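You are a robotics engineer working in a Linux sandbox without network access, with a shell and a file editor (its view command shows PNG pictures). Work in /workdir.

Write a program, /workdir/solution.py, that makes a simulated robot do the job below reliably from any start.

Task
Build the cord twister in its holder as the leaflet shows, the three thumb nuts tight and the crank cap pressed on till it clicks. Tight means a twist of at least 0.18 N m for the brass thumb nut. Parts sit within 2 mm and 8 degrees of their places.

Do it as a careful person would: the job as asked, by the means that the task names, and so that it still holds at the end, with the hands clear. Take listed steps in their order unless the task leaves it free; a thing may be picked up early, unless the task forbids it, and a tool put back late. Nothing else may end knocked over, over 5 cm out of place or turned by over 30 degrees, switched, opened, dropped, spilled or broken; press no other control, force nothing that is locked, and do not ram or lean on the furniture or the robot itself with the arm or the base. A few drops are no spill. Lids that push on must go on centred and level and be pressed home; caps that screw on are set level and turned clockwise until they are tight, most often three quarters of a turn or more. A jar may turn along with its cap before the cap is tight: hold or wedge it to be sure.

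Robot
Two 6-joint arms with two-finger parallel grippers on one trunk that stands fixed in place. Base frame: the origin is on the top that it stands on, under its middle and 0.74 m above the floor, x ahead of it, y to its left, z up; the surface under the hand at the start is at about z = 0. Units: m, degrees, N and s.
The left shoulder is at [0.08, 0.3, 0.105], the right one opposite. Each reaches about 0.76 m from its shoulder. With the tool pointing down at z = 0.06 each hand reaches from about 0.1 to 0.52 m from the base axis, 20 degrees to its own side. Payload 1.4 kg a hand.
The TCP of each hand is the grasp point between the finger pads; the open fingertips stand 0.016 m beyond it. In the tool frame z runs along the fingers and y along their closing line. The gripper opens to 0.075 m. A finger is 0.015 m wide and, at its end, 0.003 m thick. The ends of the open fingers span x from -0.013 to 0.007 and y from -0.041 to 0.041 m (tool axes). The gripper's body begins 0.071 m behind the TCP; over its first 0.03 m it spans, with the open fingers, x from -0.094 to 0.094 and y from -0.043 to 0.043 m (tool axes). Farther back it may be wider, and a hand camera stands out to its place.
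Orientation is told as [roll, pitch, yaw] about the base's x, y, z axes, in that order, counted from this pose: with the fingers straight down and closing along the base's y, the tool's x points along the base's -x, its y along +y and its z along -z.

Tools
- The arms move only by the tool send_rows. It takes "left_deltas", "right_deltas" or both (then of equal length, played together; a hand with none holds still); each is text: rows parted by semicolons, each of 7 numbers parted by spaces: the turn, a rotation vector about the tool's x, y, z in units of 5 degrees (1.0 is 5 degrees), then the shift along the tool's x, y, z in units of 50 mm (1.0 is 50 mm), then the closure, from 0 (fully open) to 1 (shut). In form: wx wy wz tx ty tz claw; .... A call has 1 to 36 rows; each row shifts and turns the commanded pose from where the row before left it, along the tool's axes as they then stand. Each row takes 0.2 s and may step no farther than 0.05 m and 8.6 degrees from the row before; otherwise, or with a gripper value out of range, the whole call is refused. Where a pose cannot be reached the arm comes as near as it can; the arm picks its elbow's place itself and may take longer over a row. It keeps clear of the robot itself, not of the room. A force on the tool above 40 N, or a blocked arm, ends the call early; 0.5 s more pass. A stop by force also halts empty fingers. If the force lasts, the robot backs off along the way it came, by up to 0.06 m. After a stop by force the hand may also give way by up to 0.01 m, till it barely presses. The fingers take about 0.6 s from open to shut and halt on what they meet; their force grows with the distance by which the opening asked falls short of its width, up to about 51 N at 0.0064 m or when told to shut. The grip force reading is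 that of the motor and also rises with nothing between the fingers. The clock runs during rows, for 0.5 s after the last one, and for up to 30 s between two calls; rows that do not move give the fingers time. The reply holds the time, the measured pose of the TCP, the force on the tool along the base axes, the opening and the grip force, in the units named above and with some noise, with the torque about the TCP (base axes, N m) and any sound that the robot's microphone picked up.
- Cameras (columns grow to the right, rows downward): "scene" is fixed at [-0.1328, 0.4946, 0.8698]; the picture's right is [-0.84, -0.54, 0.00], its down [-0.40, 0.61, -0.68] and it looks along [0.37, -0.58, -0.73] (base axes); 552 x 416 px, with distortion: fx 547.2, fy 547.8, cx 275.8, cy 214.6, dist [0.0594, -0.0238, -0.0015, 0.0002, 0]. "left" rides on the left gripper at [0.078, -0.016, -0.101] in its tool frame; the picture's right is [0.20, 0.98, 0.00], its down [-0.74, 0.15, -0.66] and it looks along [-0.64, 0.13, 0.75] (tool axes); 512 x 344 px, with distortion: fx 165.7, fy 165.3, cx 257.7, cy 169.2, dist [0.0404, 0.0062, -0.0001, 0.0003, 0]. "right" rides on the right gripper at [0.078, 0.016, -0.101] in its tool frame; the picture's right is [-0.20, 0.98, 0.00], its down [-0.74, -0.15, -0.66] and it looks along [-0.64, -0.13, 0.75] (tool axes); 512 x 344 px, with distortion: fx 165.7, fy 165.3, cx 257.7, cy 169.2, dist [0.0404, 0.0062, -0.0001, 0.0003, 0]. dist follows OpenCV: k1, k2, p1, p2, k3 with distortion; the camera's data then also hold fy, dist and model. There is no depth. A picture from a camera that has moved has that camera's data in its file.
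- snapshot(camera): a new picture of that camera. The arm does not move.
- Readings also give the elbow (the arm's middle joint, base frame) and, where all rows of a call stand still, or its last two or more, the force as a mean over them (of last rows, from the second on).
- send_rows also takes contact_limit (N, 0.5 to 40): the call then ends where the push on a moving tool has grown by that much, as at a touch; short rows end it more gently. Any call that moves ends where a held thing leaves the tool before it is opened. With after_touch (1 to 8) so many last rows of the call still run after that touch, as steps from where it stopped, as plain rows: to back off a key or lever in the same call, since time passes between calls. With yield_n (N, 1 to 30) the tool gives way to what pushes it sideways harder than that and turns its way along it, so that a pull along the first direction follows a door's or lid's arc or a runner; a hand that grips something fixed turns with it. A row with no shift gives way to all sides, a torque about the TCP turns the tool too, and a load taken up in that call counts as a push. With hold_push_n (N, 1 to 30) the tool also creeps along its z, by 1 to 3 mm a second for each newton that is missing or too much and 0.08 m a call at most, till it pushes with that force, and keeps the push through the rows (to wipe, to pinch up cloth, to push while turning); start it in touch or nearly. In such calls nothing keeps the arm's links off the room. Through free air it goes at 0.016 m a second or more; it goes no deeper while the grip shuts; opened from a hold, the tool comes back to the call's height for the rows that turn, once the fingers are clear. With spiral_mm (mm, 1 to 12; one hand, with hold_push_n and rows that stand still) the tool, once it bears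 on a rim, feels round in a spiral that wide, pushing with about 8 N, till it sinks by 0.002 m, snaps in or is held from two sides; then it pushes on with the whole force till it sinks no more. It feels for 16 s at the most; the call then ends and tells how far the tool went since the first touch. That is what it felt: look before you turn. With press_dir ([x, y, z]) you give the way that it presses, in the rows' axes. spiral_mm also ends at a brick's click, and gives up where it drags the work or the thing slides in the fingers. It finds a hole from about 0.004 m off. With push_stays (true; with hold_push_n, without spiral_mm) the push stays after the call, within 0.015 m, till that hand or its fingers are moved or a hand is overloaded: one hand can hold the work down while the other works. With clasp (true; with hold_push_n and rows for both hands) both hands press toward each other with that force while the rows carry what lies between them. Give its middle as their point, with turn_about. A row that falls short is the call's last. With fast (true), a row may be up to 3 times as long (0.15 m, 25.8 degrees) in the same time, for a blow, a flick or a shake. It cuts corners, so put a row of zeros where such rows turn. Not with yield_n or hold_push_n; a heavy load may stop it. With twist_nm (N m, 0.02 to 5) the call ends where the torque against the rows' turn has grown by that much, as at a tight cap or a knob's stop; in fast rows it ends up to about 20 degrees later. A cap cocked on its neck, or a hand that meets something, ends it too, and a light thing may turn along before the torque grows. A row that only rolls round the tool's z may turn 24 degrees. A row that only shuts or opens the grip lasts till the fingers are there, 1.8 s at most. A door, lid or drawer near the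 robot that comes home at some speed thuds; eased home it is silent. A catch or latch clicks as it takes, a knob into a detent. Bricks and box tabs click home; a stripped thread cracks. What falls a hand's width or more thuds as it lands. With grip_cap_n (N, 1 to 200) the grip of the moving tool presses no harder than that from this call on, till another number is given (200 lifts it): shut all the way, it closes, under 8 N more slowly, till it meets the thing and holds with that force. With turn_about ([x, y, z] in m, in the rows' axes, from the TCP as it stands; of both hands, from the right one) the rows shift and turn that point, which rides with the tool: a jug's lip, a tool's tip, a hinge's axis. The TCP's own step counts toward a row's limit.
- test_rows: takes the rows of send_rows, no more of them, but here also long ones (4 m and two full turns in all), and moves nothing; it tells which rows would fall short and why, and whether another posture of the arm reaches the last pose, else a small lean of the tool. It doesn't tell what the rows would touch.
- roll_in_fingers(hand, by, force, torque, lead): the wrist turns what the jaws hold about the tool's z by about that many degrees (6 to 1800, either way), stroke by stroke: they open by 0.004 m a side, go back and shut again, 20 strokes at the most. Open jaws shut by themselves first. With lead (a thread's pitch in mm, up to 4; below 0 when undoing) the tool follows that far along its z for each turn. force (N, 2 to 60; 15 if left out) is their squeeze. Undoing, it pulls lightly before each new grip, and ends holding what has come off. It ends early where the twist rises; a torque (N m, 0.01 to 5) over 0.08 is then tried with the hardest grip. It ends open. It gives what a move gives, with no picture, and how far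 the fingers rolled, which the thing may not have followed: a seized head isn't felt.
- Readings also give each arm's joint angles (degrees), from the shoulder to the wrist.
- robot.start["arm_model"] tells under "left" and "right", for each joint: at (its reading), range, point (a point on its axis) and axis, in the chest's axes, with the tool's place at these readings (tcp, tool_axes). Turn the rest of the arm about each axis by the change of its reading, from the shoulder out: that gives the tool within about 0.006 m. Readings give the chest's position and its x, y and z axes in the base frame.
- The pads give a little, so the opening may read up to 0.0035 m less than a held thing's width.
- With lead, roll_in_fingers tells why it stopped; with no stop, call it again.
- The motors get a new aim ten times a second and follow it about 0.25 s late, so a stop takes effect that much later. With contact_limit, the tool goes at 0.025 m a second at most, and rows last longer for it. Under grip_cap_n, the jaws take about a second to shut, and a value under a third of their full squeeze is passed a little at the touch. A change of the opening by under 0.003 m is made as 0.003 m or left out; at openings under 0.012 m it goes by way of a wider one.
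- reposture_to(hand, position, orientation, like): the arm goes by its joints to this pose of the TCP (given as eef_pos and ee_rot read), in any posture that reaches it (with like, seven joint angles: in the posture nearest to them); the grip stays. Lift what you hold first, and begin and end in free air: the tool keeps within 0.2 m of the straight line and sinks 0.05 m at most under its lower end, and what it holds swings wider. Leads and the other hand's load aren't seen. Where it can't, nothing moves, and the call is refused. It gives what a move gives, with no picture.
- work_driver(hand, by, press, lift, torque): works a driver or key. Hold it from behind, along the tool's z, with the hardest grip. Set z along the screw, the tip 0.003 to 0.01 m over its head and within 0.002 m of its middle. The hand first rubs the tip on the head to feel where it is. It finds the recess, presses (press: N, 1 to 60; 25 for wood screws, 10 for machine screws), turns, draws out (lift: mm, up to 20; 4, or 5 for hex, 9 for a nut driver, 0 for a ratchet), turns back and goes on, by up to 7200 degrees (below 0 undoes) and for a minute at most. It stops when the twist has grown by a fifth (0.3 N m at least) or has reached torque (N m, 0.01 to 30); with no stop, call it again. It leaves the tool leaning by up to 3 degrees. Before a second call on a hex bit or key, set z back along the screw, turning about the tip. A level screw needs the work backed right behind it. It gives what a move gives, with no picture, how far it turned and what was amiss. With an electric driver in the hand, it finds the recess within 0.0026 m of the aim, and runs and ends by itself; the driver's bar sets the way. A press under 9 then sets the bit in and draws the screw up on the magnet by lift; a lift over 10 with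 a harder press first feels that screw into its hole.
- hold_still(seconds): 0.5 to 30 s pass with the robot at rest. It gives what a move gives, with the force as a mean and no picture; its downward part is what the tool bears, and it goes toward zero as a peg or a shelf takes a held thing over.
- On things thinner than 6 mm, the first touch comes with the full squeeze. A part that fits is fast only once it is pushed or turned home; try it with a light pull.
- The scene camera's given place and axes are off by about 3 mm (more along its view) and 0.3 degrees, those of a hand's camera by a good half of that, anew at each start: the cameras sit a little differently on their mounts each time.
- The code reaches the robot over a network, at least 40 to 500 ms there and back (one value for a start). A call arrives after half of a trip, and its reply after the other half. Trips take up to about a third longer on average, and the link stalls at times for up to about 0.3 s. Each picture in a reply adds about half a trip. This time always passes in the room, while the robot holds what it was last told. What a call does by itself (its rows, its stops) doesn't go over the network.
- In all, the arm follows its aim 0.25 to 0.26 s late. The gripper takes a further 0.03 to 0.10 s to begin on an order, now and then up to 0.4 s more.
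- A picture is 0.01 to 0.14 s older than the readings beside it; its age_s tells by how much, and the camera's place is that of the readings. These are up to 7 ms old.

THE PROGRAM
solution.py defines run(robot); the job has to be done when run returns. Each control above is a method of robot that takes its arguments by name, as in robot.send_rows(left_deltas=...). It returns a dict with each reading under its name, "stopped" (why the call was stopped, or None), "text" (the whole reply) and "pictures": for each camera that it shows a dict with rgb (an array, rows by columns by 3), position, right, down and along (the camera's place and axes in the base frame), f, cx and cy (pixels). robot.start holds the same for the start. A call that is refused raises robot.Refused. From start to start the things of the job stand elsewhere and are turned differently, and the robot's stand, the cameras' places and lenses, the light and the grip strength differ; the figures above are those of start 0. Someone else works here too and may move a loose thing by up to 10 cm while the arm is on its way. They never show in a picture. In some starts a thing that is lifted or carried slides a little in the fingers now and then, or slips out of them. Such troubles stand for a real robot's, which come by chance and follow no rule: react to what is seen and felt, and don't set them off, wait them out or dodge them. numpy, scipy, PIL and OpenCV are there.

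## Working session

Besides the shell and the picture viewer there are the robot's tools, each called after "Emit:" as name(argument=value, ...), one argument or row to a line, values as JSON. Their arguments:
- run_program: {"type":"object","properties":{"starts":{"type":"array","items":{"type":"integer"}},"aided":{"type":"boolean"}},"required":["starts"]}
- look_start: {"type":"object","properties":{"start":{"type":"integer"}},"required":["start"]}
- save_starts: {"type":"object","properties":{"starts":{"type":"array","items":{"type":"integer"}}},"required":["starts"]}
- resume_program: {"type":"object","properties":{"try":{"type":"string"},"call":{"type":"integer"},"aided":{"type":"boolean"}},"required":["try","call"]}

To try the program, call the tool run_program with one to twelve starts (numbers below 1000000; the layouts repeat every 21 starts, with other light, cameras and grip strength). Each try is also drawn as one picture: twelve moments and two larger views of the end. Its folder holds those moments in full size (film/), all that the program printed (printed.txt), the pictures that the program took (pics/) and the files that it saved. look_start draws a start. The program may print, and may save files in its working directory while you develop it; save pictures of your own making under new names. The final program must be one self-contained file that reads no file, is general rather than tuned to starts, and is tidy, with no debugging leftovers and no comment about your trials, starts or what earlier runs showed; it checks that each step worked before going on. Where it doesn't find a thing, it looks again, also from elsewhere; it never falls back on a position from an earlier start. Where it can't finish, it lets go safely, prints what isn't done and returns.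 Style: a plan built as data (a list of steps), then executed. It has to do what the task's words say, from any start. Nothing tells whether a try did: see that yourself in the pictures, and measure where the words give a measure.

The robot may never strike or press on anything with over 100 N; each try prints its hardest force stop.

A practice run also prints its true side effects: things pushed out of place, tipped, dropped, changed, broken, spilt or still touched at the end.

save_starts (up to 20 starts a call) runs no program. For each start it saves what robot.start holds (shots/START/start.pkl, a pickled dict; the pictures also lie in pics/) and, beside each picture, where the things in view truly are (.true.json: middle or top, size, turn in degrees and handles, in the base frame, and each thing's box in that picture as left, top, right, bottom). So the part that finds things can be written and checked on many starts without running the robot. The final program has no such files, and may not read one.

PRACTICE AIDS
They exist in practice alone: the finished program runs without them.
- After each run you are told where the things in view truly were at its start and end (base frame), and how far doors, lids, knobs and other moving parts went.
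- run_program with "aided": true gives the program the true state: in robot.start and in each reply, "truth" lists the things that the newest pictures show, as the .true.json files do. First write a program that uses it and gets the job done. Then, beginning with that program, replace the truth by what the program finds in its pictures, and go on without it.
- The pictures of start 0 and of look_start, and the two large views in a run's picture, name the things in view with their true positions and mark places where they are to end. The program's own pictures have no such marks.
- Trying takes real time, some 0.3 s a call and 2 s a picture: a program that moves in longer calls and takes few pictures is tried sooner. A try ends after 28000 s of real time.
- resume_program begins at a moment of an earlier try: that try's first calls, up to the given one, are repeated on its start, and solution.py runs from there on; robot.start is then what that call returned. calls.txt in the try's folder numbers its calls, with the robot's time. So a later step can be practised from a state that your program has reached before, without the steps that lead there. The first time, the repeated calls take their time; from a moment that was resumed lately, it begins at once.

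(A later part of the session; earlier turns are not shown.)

```bash
cd /workdir; ls; wc -l src/*.py dev/*.py
```

```text
dev
pics
runs
shots
solution.py
src
start0
tmp
   191 src/a_geom.py
   134 src/b_camera.py
   199 src/c_calib.py
   151 src/d_shapes.py
   188 src/e_arm.py
    78 src/g_paddle.py
   156 src/h_parts.py
   294 src/i_see.py
   211 src/k_plan.py
   178 src/m_bench.py
    82 dev/ba.py
    21 dev/cam.py
    26 dev/dims.py
   129 dev/exp.py
    36 dev/fitm.py
    59 dev/har.py
    45 dev/kin.py
     8 dev/ld.py
   114 dev/off.py
    22 dev/rec.py
     4 dev/show.py
  2326 total
```

```bash
cd /workdir; cat src/a_geom.py src/b_camera.py src/c_calib.py
```

```text
import functools
import math
from dataclasses import dataclass, field, replace

import cv2
import numpy as np
import scipy.sparse.csgraph
from scipy import ndimage, sparse, spatial
from scipy.spatial.transform import Rotation

cv2.setNumThreads(1)

# ---------------------------------------------------------------- geometry

MM = 0.001
DEG = math.pi / 180
EX, EY, UP = np.eye(3)
TOOL_DOWN = np.diag([-1.0, 1.0, -1.0])


def norm(v):
    return np.linalg.norm(v, axis=-1)


def unit(v):
    v = np.asarray(v, float)
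    return v / np.maximum(norm(v), 1e-12)[..., None]


def dot(a, b):
    return (a * b).sum(-1)


def wrap(angle, period=2 * math.pi):
    return (angle + period / 2) % period - period / 2


def heading(angle):
    angle = np.asarray(angle, float)
    return np.stack([np.cos(angle), np.sin(angle), 0 * angle], -1)


def angle_between(a, b):
    return np.arccos(np.clip(dot(unit(a), unit(b)), -1, 1))


def turn(rotvec):
    return Rotation.from_rotvec(np.array(rotvec, float)).as_matrix()


def turn_vector(matrix):
    return Rotation.from_matrix(matrix).as_rotvec()


def axis_turn(axis, angle):
    """Rotation matrices about the x, y or z axis (0, 1, 2) for any array of angles."""
    c, s = np.cos(angle), np.sin(angle)
    i, j = (axis + 1) % 3, (axis + 2) % 3
    m = np.zeros(np.shape(angle) + (3, 3))
    m[..., axis, axis] = 1
    m[..., i, i] = m[..., j, j] = c
    m[..., j, i], m[..., i, j] = s, -s
    return m


def shortest_turn(a, b):
    """The smallest rotation that takes direction a to direction b."""
    axis = np.cross(a, b)
    if norm(axis) < 1e-9:
        axis = np.cross(a, EX if abs(a[0]) < 0.9 else EY)
    return turn(unit(axis) * angle_between(a, b))


def pose(rotation=None, position=(0, 0, 0)):
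    """Homogeneous 4 x 4 matrices from rotations and positions."""
    rotation = np.eye(3) if rotation is None else np.asarray(rotation)
    position = np.asarray(position, float)
    m = np.zeros(np.broadcast_shapes(rotation.shape[:-2], position.shape[:-1]) + (4, 4))
    m[..., :3, :3], m[..., :3, 3], m[..., 3, 3] = rotation, position, 1
    return m


def inverse(m):
    back = np.swapaxes(m[..., :3, :3], -1, -2)
    return pose(back, -(back @ m[..., :3, 3:])[..., 0])


def place(m, points):
    """Points of a body carried to one or many poses."""
    points = np.asarray(points, float)
    if points.ndim == 1:
        return m[..., :3, :3] @ points + m[..., :3, 3]
    return points @ np.swapaxes(m[..., :3, :3], -1, -2) + m[..., None, :3, 3]


def shifted(m, shift):
    return pose(m[..., :3, :3], m[..., :3, 3] + shift)


def nudged(m, step):
    """A pose shifted by step[:3] and turned about its own origin by step[3:], in base axes."""
    return pose(turn(step[3:]) @ m[:3, :3], m[:3, 3] + step[:3])


def difference(a, b):
    """The step that nudges pose b into pose a."""
    rotation = a[..., :3, :3] @ np.swapaxes(b[..., :3, :3], -1, -2)
    return np.concatenate([a[..., :3, 3] - b[..., :3, 3], turn_vector(rotation)], -1)


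def turned_about(m, point, rotvec):
    rotation = turn(rotvec)
    return pose(rotation, point - rotation @ point) @ m


def flat_pose(x, y, yaw, z=0.0):
    return pose(axis_turn(2, yaw), (x, y, z))


def yaw_of(m):
    return math.atan2(m[1, 0], m[0, 0])


def tool_rotation(azimuth, lean, bank=0.0):
    """Fingers down with the camera behind them, leaning forward along the azimuth, then sideways."""
    return axis_turn(2, azimuth) @ axis_turn(0, bank) @ axis_turn(1, -np.asarray(lean)) @ TOOL_DOWN


# ---------------------------------------------------------------- kinematics

BASE_X, BASE_Y = 0.06, 0.3
SHOULDER = np.array([0.02, 0.0, 0.105])
UPPER_ARM = 0.264
FOREARM = np.array([0.245, 0.0, 0.06])
WRIST = 0.074
WRIST_TO_TCP = np.array([0.044, 0.0, 0.1663])
LINK_MASSES = (1.5, 1.0, 0.47, 0.4, 0.7)


def chain(q):
    """Tool pose and joint centres (shoulder, elbow, wrist pitch, wrist cross) over the arm's foot."""
    q = np.asarray(q, float)
    swing = axis_turn(2, q[..., 0])
    upper = swing @ axis_turn(1, q[..., 1])
    fore = upper @ axis_turn(1, q[..., 2] - math.pi / 2)
    wrist = fore @ axis_turn(1, q[..., 3] - math.pi / 2)
    hand = wrist @ axis_turn(0, q[..., 4]) @ axis_turn(2, q[..., 5]) @ TOOL_DOWN
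    shoulder = swing @ SHOULDER
    elbow = shoulder + upper[..., 2] * UPPER_ARM
    pitch = elbow + fore @ FOREARM
    cross = pitch - wrist[..., 2] * WRIST
    return pose(hand, cross + hand @ WRIST_TO_TCP), np.stack([shoulder, elbow, pitch, cross], -2)


def solve_chain(tool):
    """Joint angles, elbow up, for tool poses over the arm's foot; NaN out of reach."""
    cross = place(tool, -WRIST_TO_TCP)
    q1 = np.arctan2(cross[..., 1], cross[..., 0])
    m = axis_turn(2, -q1) @ tool[..., :3, :3] @ TOOL_DOWN
    slope = np.arctan2(m[..., 0, 2], m[..., 2, 2])
    q5 = -np.arcsin(np.clip(m[..., 1, 2], -1, 1))
    q6 = np.arctan2(m[..., 1, 0], m[..., 1, 1])
    out = np.hypot(cross[..., 0], cross[..., 1]) + WRIST * np.sin(slope) - SHOULDER[0]
    high = cross[..., 2] + WRIST * np.cos(slope) - SHOULDER[2]
    fore = norm(FOREARM)
    with np.errstate(invalid="ignore"):
        bend = np.arccos((out ** 2 + high ** 2 - UPPER_ARM ** 2 - fore ** 2) / (2 * UPPER_ARM * fore))
    q2 = np.arctan2(out, high) - np.arctan2(fore * np.sin(bend), UPPER_ARM + fore * np.cos(bend))
    q3 = bend + math.atan2(FOREARM[2], FOREARM[0])
    return np.stack([q1, q2, q3, slope + math.pi - q2 - q3, q5, q6], -1)


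def joint_axes(q):
    """A point on each joint's axis, the axes, and the tool pose."""
    tool, centres = chain(q)
    level = heading(q[..., 0] + math.pi / 2)
    across = unit(np.cross(level, centres[..., 2, :] - centres[..., 3, :]))
    axes = np.stack([UP + 0 * level, level, level, level, across, -tool[..., :3, 2]], -2)
    points = np.concatenate([0 * centres[..., :1, :], centres, centres[..., 3:, :]], -2)
    return points, axes, tool


def gravity_torques(q):
    points, axes, tool = joint_axes(np.asarray(q, float))
    p = np.moveaxis(points, -2, 0)
    middles = [(p[1] + p[2]) / 2, (p[2] + p[3]) / 2, (p[3] + p[4]) / 2, p[4], place(tool, (-0.035, 0, -0.11))]
    torques = np.zeros(np.shape(q))
    for link, (mass, middle) in enumerate(zip(LINK_MASSES, middles)):
        moment = dot(axes, np.cross(middle[..., None, :] - points, -9.81 * mass * UP))
        torques[..., :link + 2] += moment[..., :link + 2]
    return torques


# ---------------------------------------------------------------- pictures

class View:
    """One picture, its lens and the best estimate of where it was taken from."""

    def __init__(self, picture, arm=None):
        self.rgb = np.ascontiguousarray(picture["rgb"])
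        self.focal = np.array([picture["f"], picture.get("fy", picture["f"])], float)
        self.middle = np.array([picture["cx"], picture["cy"]], float)
        self.dist = np.array(picture.get("dist", np.zeros(5)), float)
        self.size = np.array(self.rgb.shape[1::-1])
        self.pose, self.arm, self.arm_solids = np.eye(4), arm, np.zeros((0, 16))
        self.open = np.ones(self.rgb.shape[:2], bool)

    def white(self):
        """The colour of a well lit grey thing in this picture."""
        return self.arm.tint * np.percentile(self.rgb[::3, ::3, 1][self.open[::3, ::3]], 75)

    @property
    def eye(self):
        return self.pose[:3, 3]

    def blocks(self, solids):
        """Solids that may hide things in this picture: the given ones, and the arms as they then stood."""
        return np.concatenate([solids, self.arm_solids])

    def local(self, points):
        return (np.asarray(points, float) - self.eye) @ self.pose[:3, :3]

    def project(self, points):
        c = self.local(points)
        depth = np.maximum(c[..., 2], 1e-4)
        x, y = np.clip(c[..., 0] / depth, -3, 3), np.clip(c[..., 1] / depth, -3, 3)
        k1, k2, p1, p2, k3 = self.dist
        r = x * x + y * y
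        gain = 1 + np.minimum(r, 4 if k2 >= 0 else 1) * (k1 + np.minimum(r, 4 if k2 >= 0 else 1) * (k2 + r * k3))
        u = x * gain + 2 * p1 * x * y + p2 * (r + 2 * x * x)
        v = y * gain + p1 * (r + 2 * y * y) + 2 * p2 * x * y
        return np.stack([u, v], -1) * self.focal + self.middle

    def slopes(self, pixels):
        """Undistorted x/z and y/z of pixels."""
        pixels = np.asarray(pixels, float)
        lens = np.array([[self.focal[0], 0, self.middle[0]], [0, self.focal[1], self.middle[1]], [0, 0, 1]])
        stop = (cv2.TERM_CRITERIA_COUNT, 12, 0)
        flat = cv2.undistortPointsIter(pixels.reshape(-1, 1, 2), lens, self.dist, None, None, stop)
        return flat.reshape(pixels.shape)

    def rays(self, pixels):
        slopes = self.slopes(pixels)
        return unit(np.concatenate([slopes, np.ones_like(slopes[..., :1])], -1) @ self.pose[:3, :3].T)

    def on_level(self, pixels, height):
        rays = self.rays(pixels)
        return self.eye + rays * (height - self.eye[2]) / rays[..., 2:]

    def shows(self, pixels, margin=2):
        """Whether pixels lie in the picture and off the hand's own fingers."""
        inside = ((pixels >= margin) & (pixels <= self.size - 1 - margin)).all(-1)
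        at = np.clip(np.rint(pixels).astype(int), 0, self.size - 1)
        return inside & self.open[at[..., 1], at[..., 0]]

    def gradient(self, points):
        """How the pixels of points move as the points do: (n, 2, 3)."""
        moved = self.project(points[:, None] + 1e-5 * np.eye(4, 3))
        return (moved[:, :3] - moved[:, 3:]).transpose(0, 2, 1) / 1e-5


def sample(image, pixels):
    """Image values at an array of pixels."""
    flat = np.asarray(pixels, np.float32).reshape(-1, 2)
    if not len(flat):
        return np.zeros(pixels.shape[:-1] + image.shape[2:], np.float32)
    grid = np.resize(flat, (-(-len(flat) // 256), 256, 2))
    values = cv2.remap(image, grid, None, cv2.INTER_LINEAR, borderMode=cv2.BORDER_REPLICATE).astype(np.float32)
    return values.reshape((-1,) + image.shape[2:])[:len(flat)].reshape(pixels.shape[:-1] + image.shape[2:])


def level_grid(x_range, y_range, step, height=0.0):
    x, y = np.meshgrid(np.arange(*x_range, step), np.arange(*y_range, step), indexing="ij")
    return np.stack([x, y, np.full_like(x, height)], -1)


def edge_equations(view, points, tangents, tolerance, favour):
    """Looks across each model edge point for the picture's edge.

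    favour gives, for the colours on both sides of a place, how much that looks like the edge sought. The result is
    weighted equations, rows @ (shift of each point) = misses, and for each point how well an edge lies on it.
    """
    pixels, slope = view.project(points), view.gradient(points)
    along = unit(np.einsum("nab,nb->na", slope, tangents))
    normals = np.stack([-along[:, 1], along[:, 0]], 1)
    reach = max(1.5, 2.5 * tolerance)
    steps = np.arange(-2 * math.ceil(reach) - 4, 2 * math.ceil(reach) + 5) * 0.5
    lines = pixels[:, None] + steps[:, None] * normals[:, None] + np.array([-0.8, 0, 0.8])[:, None, None, None] * along[:, None]
    profile = sample(view.rgb, lines).mean(0)
    strength = norm(profile[:, 4:] - profile[:, :-4] + profile[:, 3:-1] - profile[:, 1:-3])
    peaks = (strength[:, 1:-1] >= strength[:, :-2]) & (strength[:, 1:-1] > strength[:, 2:])
    merit = peaks * favour(profile[:, :-6], profile[:, 6:])
    best = (merit * np.sqrt(strength[:, 1:-1]) * np.exp(-0.5 * (steps[3:-3] / reach) ** 2)).argmax(1)
    rows = np.arange(len(points))
    before, top, after = (strength[rows, best + k] for k in range(3))
    offsets = steps[3 + best] + 0.25 * np.clip((before - after) / np.minimum(before - 2 * top + after, -1e-6), -1, 1)
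    clear = view.shows(pixels + offsets[:, None] * normals)
    support = clear * merit[rows, best] * np.clip((top - 8) / 25, 0, 1) / (1 + (offsets / tolerance / 1.5) ** 2)
    weight = np.sqrt(support / (1 + (offsets / tolerance / 1.5) ** 2)) / 0.5
    return np.einsum("na,nab->nb", normals, slope) * weight[:, None], offsets * weight, support


def darkening(left, right):
    return np.clip((left - right)[..., :2].sum(-1) / 20, 0, 1)


def circle(radius, count, middle=(0, 0, 0)):
    """Points and counter-clockwise tangents of a level circle."""
    angles = (np.arange(count) + 0.5) * 2 * math.pi / count
    return np.asarray(middle) + radius * heading(angles), heading(angles + math.pi / 2)


def polyline(corners, spacing):
    """Points and tangents along straight pieces."""
    points, tangents = [], []
    for a, b in zip(np.asarray(corners, float), np.asarray(corners, float)[1:]):
        count = max(1, round(norm(b - a) / spacing))
        points.append(a + (np.arange(count)[:, None] + 0.5) / count * (b - a))
        tangents.append(np.tile(unit(b - a), (count, 1)))
    return np.concatenate(points), np.concatenate(tangents)


def joined(pieces):
    return tuple(np.concatenate(column) for column in zip(*pieces))


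# ---------------------------------------------------------------- where an arm truly is

CAMERA_TURN = {"right": (-0.51518, -0.63271, 1.68977), "left": (-0.5997, -0.48825, 1.3037)}


class Body:
    """Turns an arm's readings into true poses and back.

    The errors are joint offsets, a shifted and tilted foot, a shifted camera mount and joints that
    bend under gravity. All are fitted from the pictures at each start.
    """

    SPREAD = np.concatenate([np.array([1, 1.5, 1.5, 4, 3, 4]) * DEG, [15 * MM] * 3, [1.5 * DEG] * 3,
                             [2.5 * MM] * 3, [0.06 * DEG] * 3, np.array([0.01, 0.03, 0.08, 0.3, 0.8, 1]) * DEG])
    PLAY = np.array([0.14, 0.03, 0.03, 0.1, 0.1, 0.08]) * DEG

    def __init__(self, side, start):
        self.side = side
        self.sign = 1 if side == "right" else -1
        self.foot = np.array([BASE_X, -self.sign * BASE_Y, 0.0])
        ranges = np.radians(np.array(start["arm_model"][side]["range"])[[0, 1, 3, 4, 5, 6]])
        ranges[4] -= math.pi / 2
        self.limits = np.sort(ranges * np.array([self.sign, 1, 1, 1, -self.sign, -self.sign])[:, None])
        self.told_mount = pose(turn(CAMERA_TURN[side]), (0.0776, self.sign * 0.016, -0.1012))
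        self.errors = np.zeros(len(self.SPREAD))

    def read_pose(self, reply):
        angles = Rotation.from_euler("xyz", reply[self.side + "_ee_rot"], degrees=True)
        return pose(angles.as_matrix() @ TOOL_DOWN, reply[self.side + "_eef_pos"])

    def told_pose(self, q):
        return shifted(chain(q)[0], self.foot)

    def told_joints(self, tool):
        return solve_chain(shifted(tool, -self.foot))

    def parts(self, q, errors=None):
        e = self.errors if errors is None else errors
        bend = e[:6] + e[18:24] * gravity_torques(q)
        return pose(turn(e[9:12]), self.foot + e[6:9]), bend, nudged(self.told_mount, e[12:18])

    @property
    def mount(self):
        return nudged(self.told_mount, self.errors[12:18])

    def true_chain(self, q):
        foot, bend, _ = self.parts(q)
        tool, centres = chain(q + bend)
        return foot @ tool, place(foot, centres)

    def true_pose(self, q):
        return self.true_chain(q)[0]

    def camera(self, q, errors=None):
        foot, bend, mount = self.parts(q, errors)
        return foot @ chain(q + bend)[0] @ mount

    def doubt(self, q):
        """The covariance of the camera's pose that the joints' play leaves."""
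        slopes = difference(self.camera(q + np.diag(self.PLAY)), self.camera(q))
        return slopes.T @ slopes + np.diag(np.repeat((0.4 * MM, 0.05 * DEG), 3) ** 2)

    def joints(self, tool):
        """The readings at which the tool truly has the given poses; NaN out of reach."""
        q = solve_chain(inverse(self.parts(np.zeros(6))[0]) @ tool)
        return q - self.parts(q - self.errors[:6])[1]

    def slack(self, q):
        """How far joints are from their nearest limit; negative beyond it or out of reach."""
        room = np.minimum(q - self.limits[:, 0], self.limits[:, 1] - q).min(-1)
        return np.nan_to_num(room, nan=-1.0)


def feature_tracks(views):
    """Corners seen in three or more views: rows of (view, point), their pixels, and the points."""
    finder = cv2.SIFT_create(900, contrastThreshold=0.015, enable_precise_upscale=True)
    found = []
    for view in views:
        keys, codes = finder.detectAndCompute(cv2.cvtColor(view.rgb, cv2.COLOR_RGB2GRAY), view.open.astype(np.uint8))
        small = [i for i, key in enumerate(keys) if key.size < 12]
        pixels = np.array([keys[i].pt for i in small]).reshape(-1, 2)
        codes = np.sqrt(codes[small] / codes[small].sum(1, keepdims=True)) if len(small) > 20 else None
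        found.append((pixels, codes))
    first = np.cumsum([0] + [len(pixels) for pixels, _ in found])
    rays = [view.rays(pixels) if len(pixels) else np.zeros((0, 3)) for view, (pixels, _) in zip(views, found)]
    links = [np.zeros((0, 2), int)]
    for i, (a, (a_pixels, a_codes)) in enumerate(zip(views, found)):
        for j, (b, (b_pixels, b_codes)) in enumerate(zip(views[:i], found)):
            if a_codes is None or b_codes is None:
                continue
            unlike = 1 - a_codes @ b_codes.T
            nearest = unlike.argmin(1)
            two = np.partition(unlike, 1, axis=1)[:, :2]
            plane = unit(np.cross(b.eye - a.eye, rays[i]))
            pairs = np.flatnonzero((two[:, 0] < 0.62 * two[:, 1]) & (unlike.argmin(0)[nearest] == np.arange(len(two)))
                                   & (np.abs(dot(plane, rays[j][nearest])) < 0.22))
            if len(pairs) < 13:
                continue
            _, agree = cv2.findEssentialMat(a.slopes(a_pixels[pairs]), b.slopes(b_pixels[nearest[pairs]]),
                                            np.eye(3), cv2.RANSAC, 0.999, 0.006)
            if agree is not None and agree.sum() >= 11:
                pairs = pairs[agree[:, 0] > 0]
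                links.append(np.stack([first[i] + pairs, first[j] + nearest[pairs]], 1))
    links = np.concatenate(links)
    graph = sparse.coo_matrix((np.ones(len(links)), links.T), shape=(first[-1],) * 2)
    group = sparse.csgraph.connected_components(graph, directed=False)[1]
    owner = np.repeat(np.arange(len(views)), np.diff(first))
    all_rays, all_pixels = np.concatenate(rays), np.concatenate([pixels for pixels, _ in found])
    eyes = np.array([view.eye for view in views])
    rows, points = [], []
    for label in np.flatnonzero(np.bincount(group) >= 3):
        members = np.flatnonzero(group == label)
        point, firmness = meeting_point(eyes[owner[members]], all_rays[members])
        sight = point - eyes[owner[members]]
        if (len(set(owner[members])) == len(members) and firmness > 0.004 and norm(sight).min() > 0.05
                and angle_between(sight, all_rays[members]).max() < 0.2):
            rows += [(owner[m], len(points), m) for m in members]
            points.append(point)
    rows = np.array(rows, int).reshape(-1, 3)
    return rows[:, :2], all_pixels[rows[:, 2]], np.array(points).reshape(-1, 3)


def meeting_point(eyes, rays):
    across = np.eye(3) - rays[:, :, None] * rays[:, None, :]
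    total = across.sum(0)
    point = np.linalg.solve(total + 1e-9 * np.eye(3), np.einsum("nij,nj->i", across, eyes))
    return point, np.linalg.eigvalsh(total)[0] / len(rays)


class Survey:
    """Bundle adjustment of both arms' errors from features shared by the pictures and from known edges."""

    PLAY = np.array([0.4 * MM] * 3 + [0.08 * DEG] * 3)

    def __init__(self, bodies, views):
        self.bodies, self.views = bodies, views
        self.rows, self.pixels, self.points = feature_tracks(views)
        self.extra = np.zeros((len(views), 6))

    def pose_views(self):
        """Sets the views' poses from the unknowns; gives how the poses move with them."""
        count = len(Body.SPREAD)
        link = np.zeros((len(self.views), 6, count * len(self.bodies) + self.extra.size))
        link[:, :, -self.extra.size:] = np.eye(self.extra.size).reshape(-1, 6, self.extra.size)
        for b, body in enumerate(self.bodies):
            own = [i for i, view in enumerate(self.views) if view.arm is body]
            q = np.array([self.views[i].q for i in own])
            poses = body.camera(q)
            for k, step in enumerate(np.eye(count) * 1e-5):
                link[own, :, b * count + k] = difference(body.camera(q, body.errors + step), poses) / 1e-5
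            for i, camera in zip(own, poses):
                self.views[i].pose = nudged(camera, self.extra[i])
        return link.reshape(self.extra.size, -1)

    def adjust(self, tolerances, edge_terms=None):
        """One Gauss-Newton step for each outlier tolerance (pixels)."""
        size = self.extra.size
        spread = np.concatenate([Body.SPREAD] * len(self.bodies) + [self.PLAY] * len(self.views))
        which, point = self.rows.T
        for tolerance in tolerances:
            link = self.pose_views()
            miss, slope = np.zeros((len(which), 2)), np.zeros((len(which), 2, 3))
            for i, view in enumerate(self.views):
                own = which == i
                miss[own] = self.pixels[own] - view.project(self.points[point[own]])
                slope[own] = view.gradient(self.points[point[own]])
            weight = 1 / (0.5 * np.sqrt(1 + dot(miss, miss) / tolerance ** 2))
            miss, slope = miss * weight[:, None], slope * weight[:, None, None]
            sight = self.points[point] - np.array([view.eye for view in self.views])[which]
            on_view = np.concatenate([-slope, np.cross(slope, sight[:, None])], 2)
            by_view = sparse.bsr_matrix((on_view, which, np.arange(len(which) + 1)), shape=(miss.size, size))
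            by_point = sparse.bsr_matrix((slope, point, np.arange(len(which) + 1)), shape=(miss.size, self.points.size))
            blocks = np.tile(np.eye(3) * 100.0, (len(self.points), 1, 1))
            np.add.at(blocks, point, slope.transpose(0, 2, 1) @ slope)
            loose = sparse.bsr_matrix((np.linalg.inv(blocks), np.arange(len(blocks)), np.arange(len(blocks) + 1)))
            mixed, pull = by_view.T @ by_point, by_point.T @ miss.ravel()
            firm = (by_view.T @ by_view - mixed @ loose @ mixed.T).toarray()
            push = by_view.T @ miss.ravel() - mixed @ (loose @ pull)
            for i, view in enumerate(self.views if edge_terms else []):
                rows, misses = edge_terms(view, tolerance)
                firm[6 * i:6 * i + 6, 6 * i:6 * i + 6] += rows.T @ rows
                push[6 * i:6 * i + 6] += rows.T @ misses
            now = np.concatenate([body.errors for body in self.bodies] + [self.extra.ravel()])
            step = np.linalg.solve(link.T @ firm @ link + np.diag(spread ** -2), link.T @ push - now / spread ** 2)
            for body, change in zip(self.bodies, step[:-size].reshape(len(self.bodies), -1)):
                body.errors = body.errors + change
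            self.extra += step[-size:].reshape(-1, 6)
            self.points += (loose @ (pull - mixed.T @ (link @ step))).reshape(-1, 3)
        self.pose_views()

    def carry(self, motion):
        """Moves the whole solution rigidly."""
        for body in self.bodies:
            foot = motion @ body.parts(np.zeros(6))[0]
            body.errors[6:12] = difference(foot, pose(position=body.foot))
        self.points = place(motion, self.points)
        self.pose_views()
```

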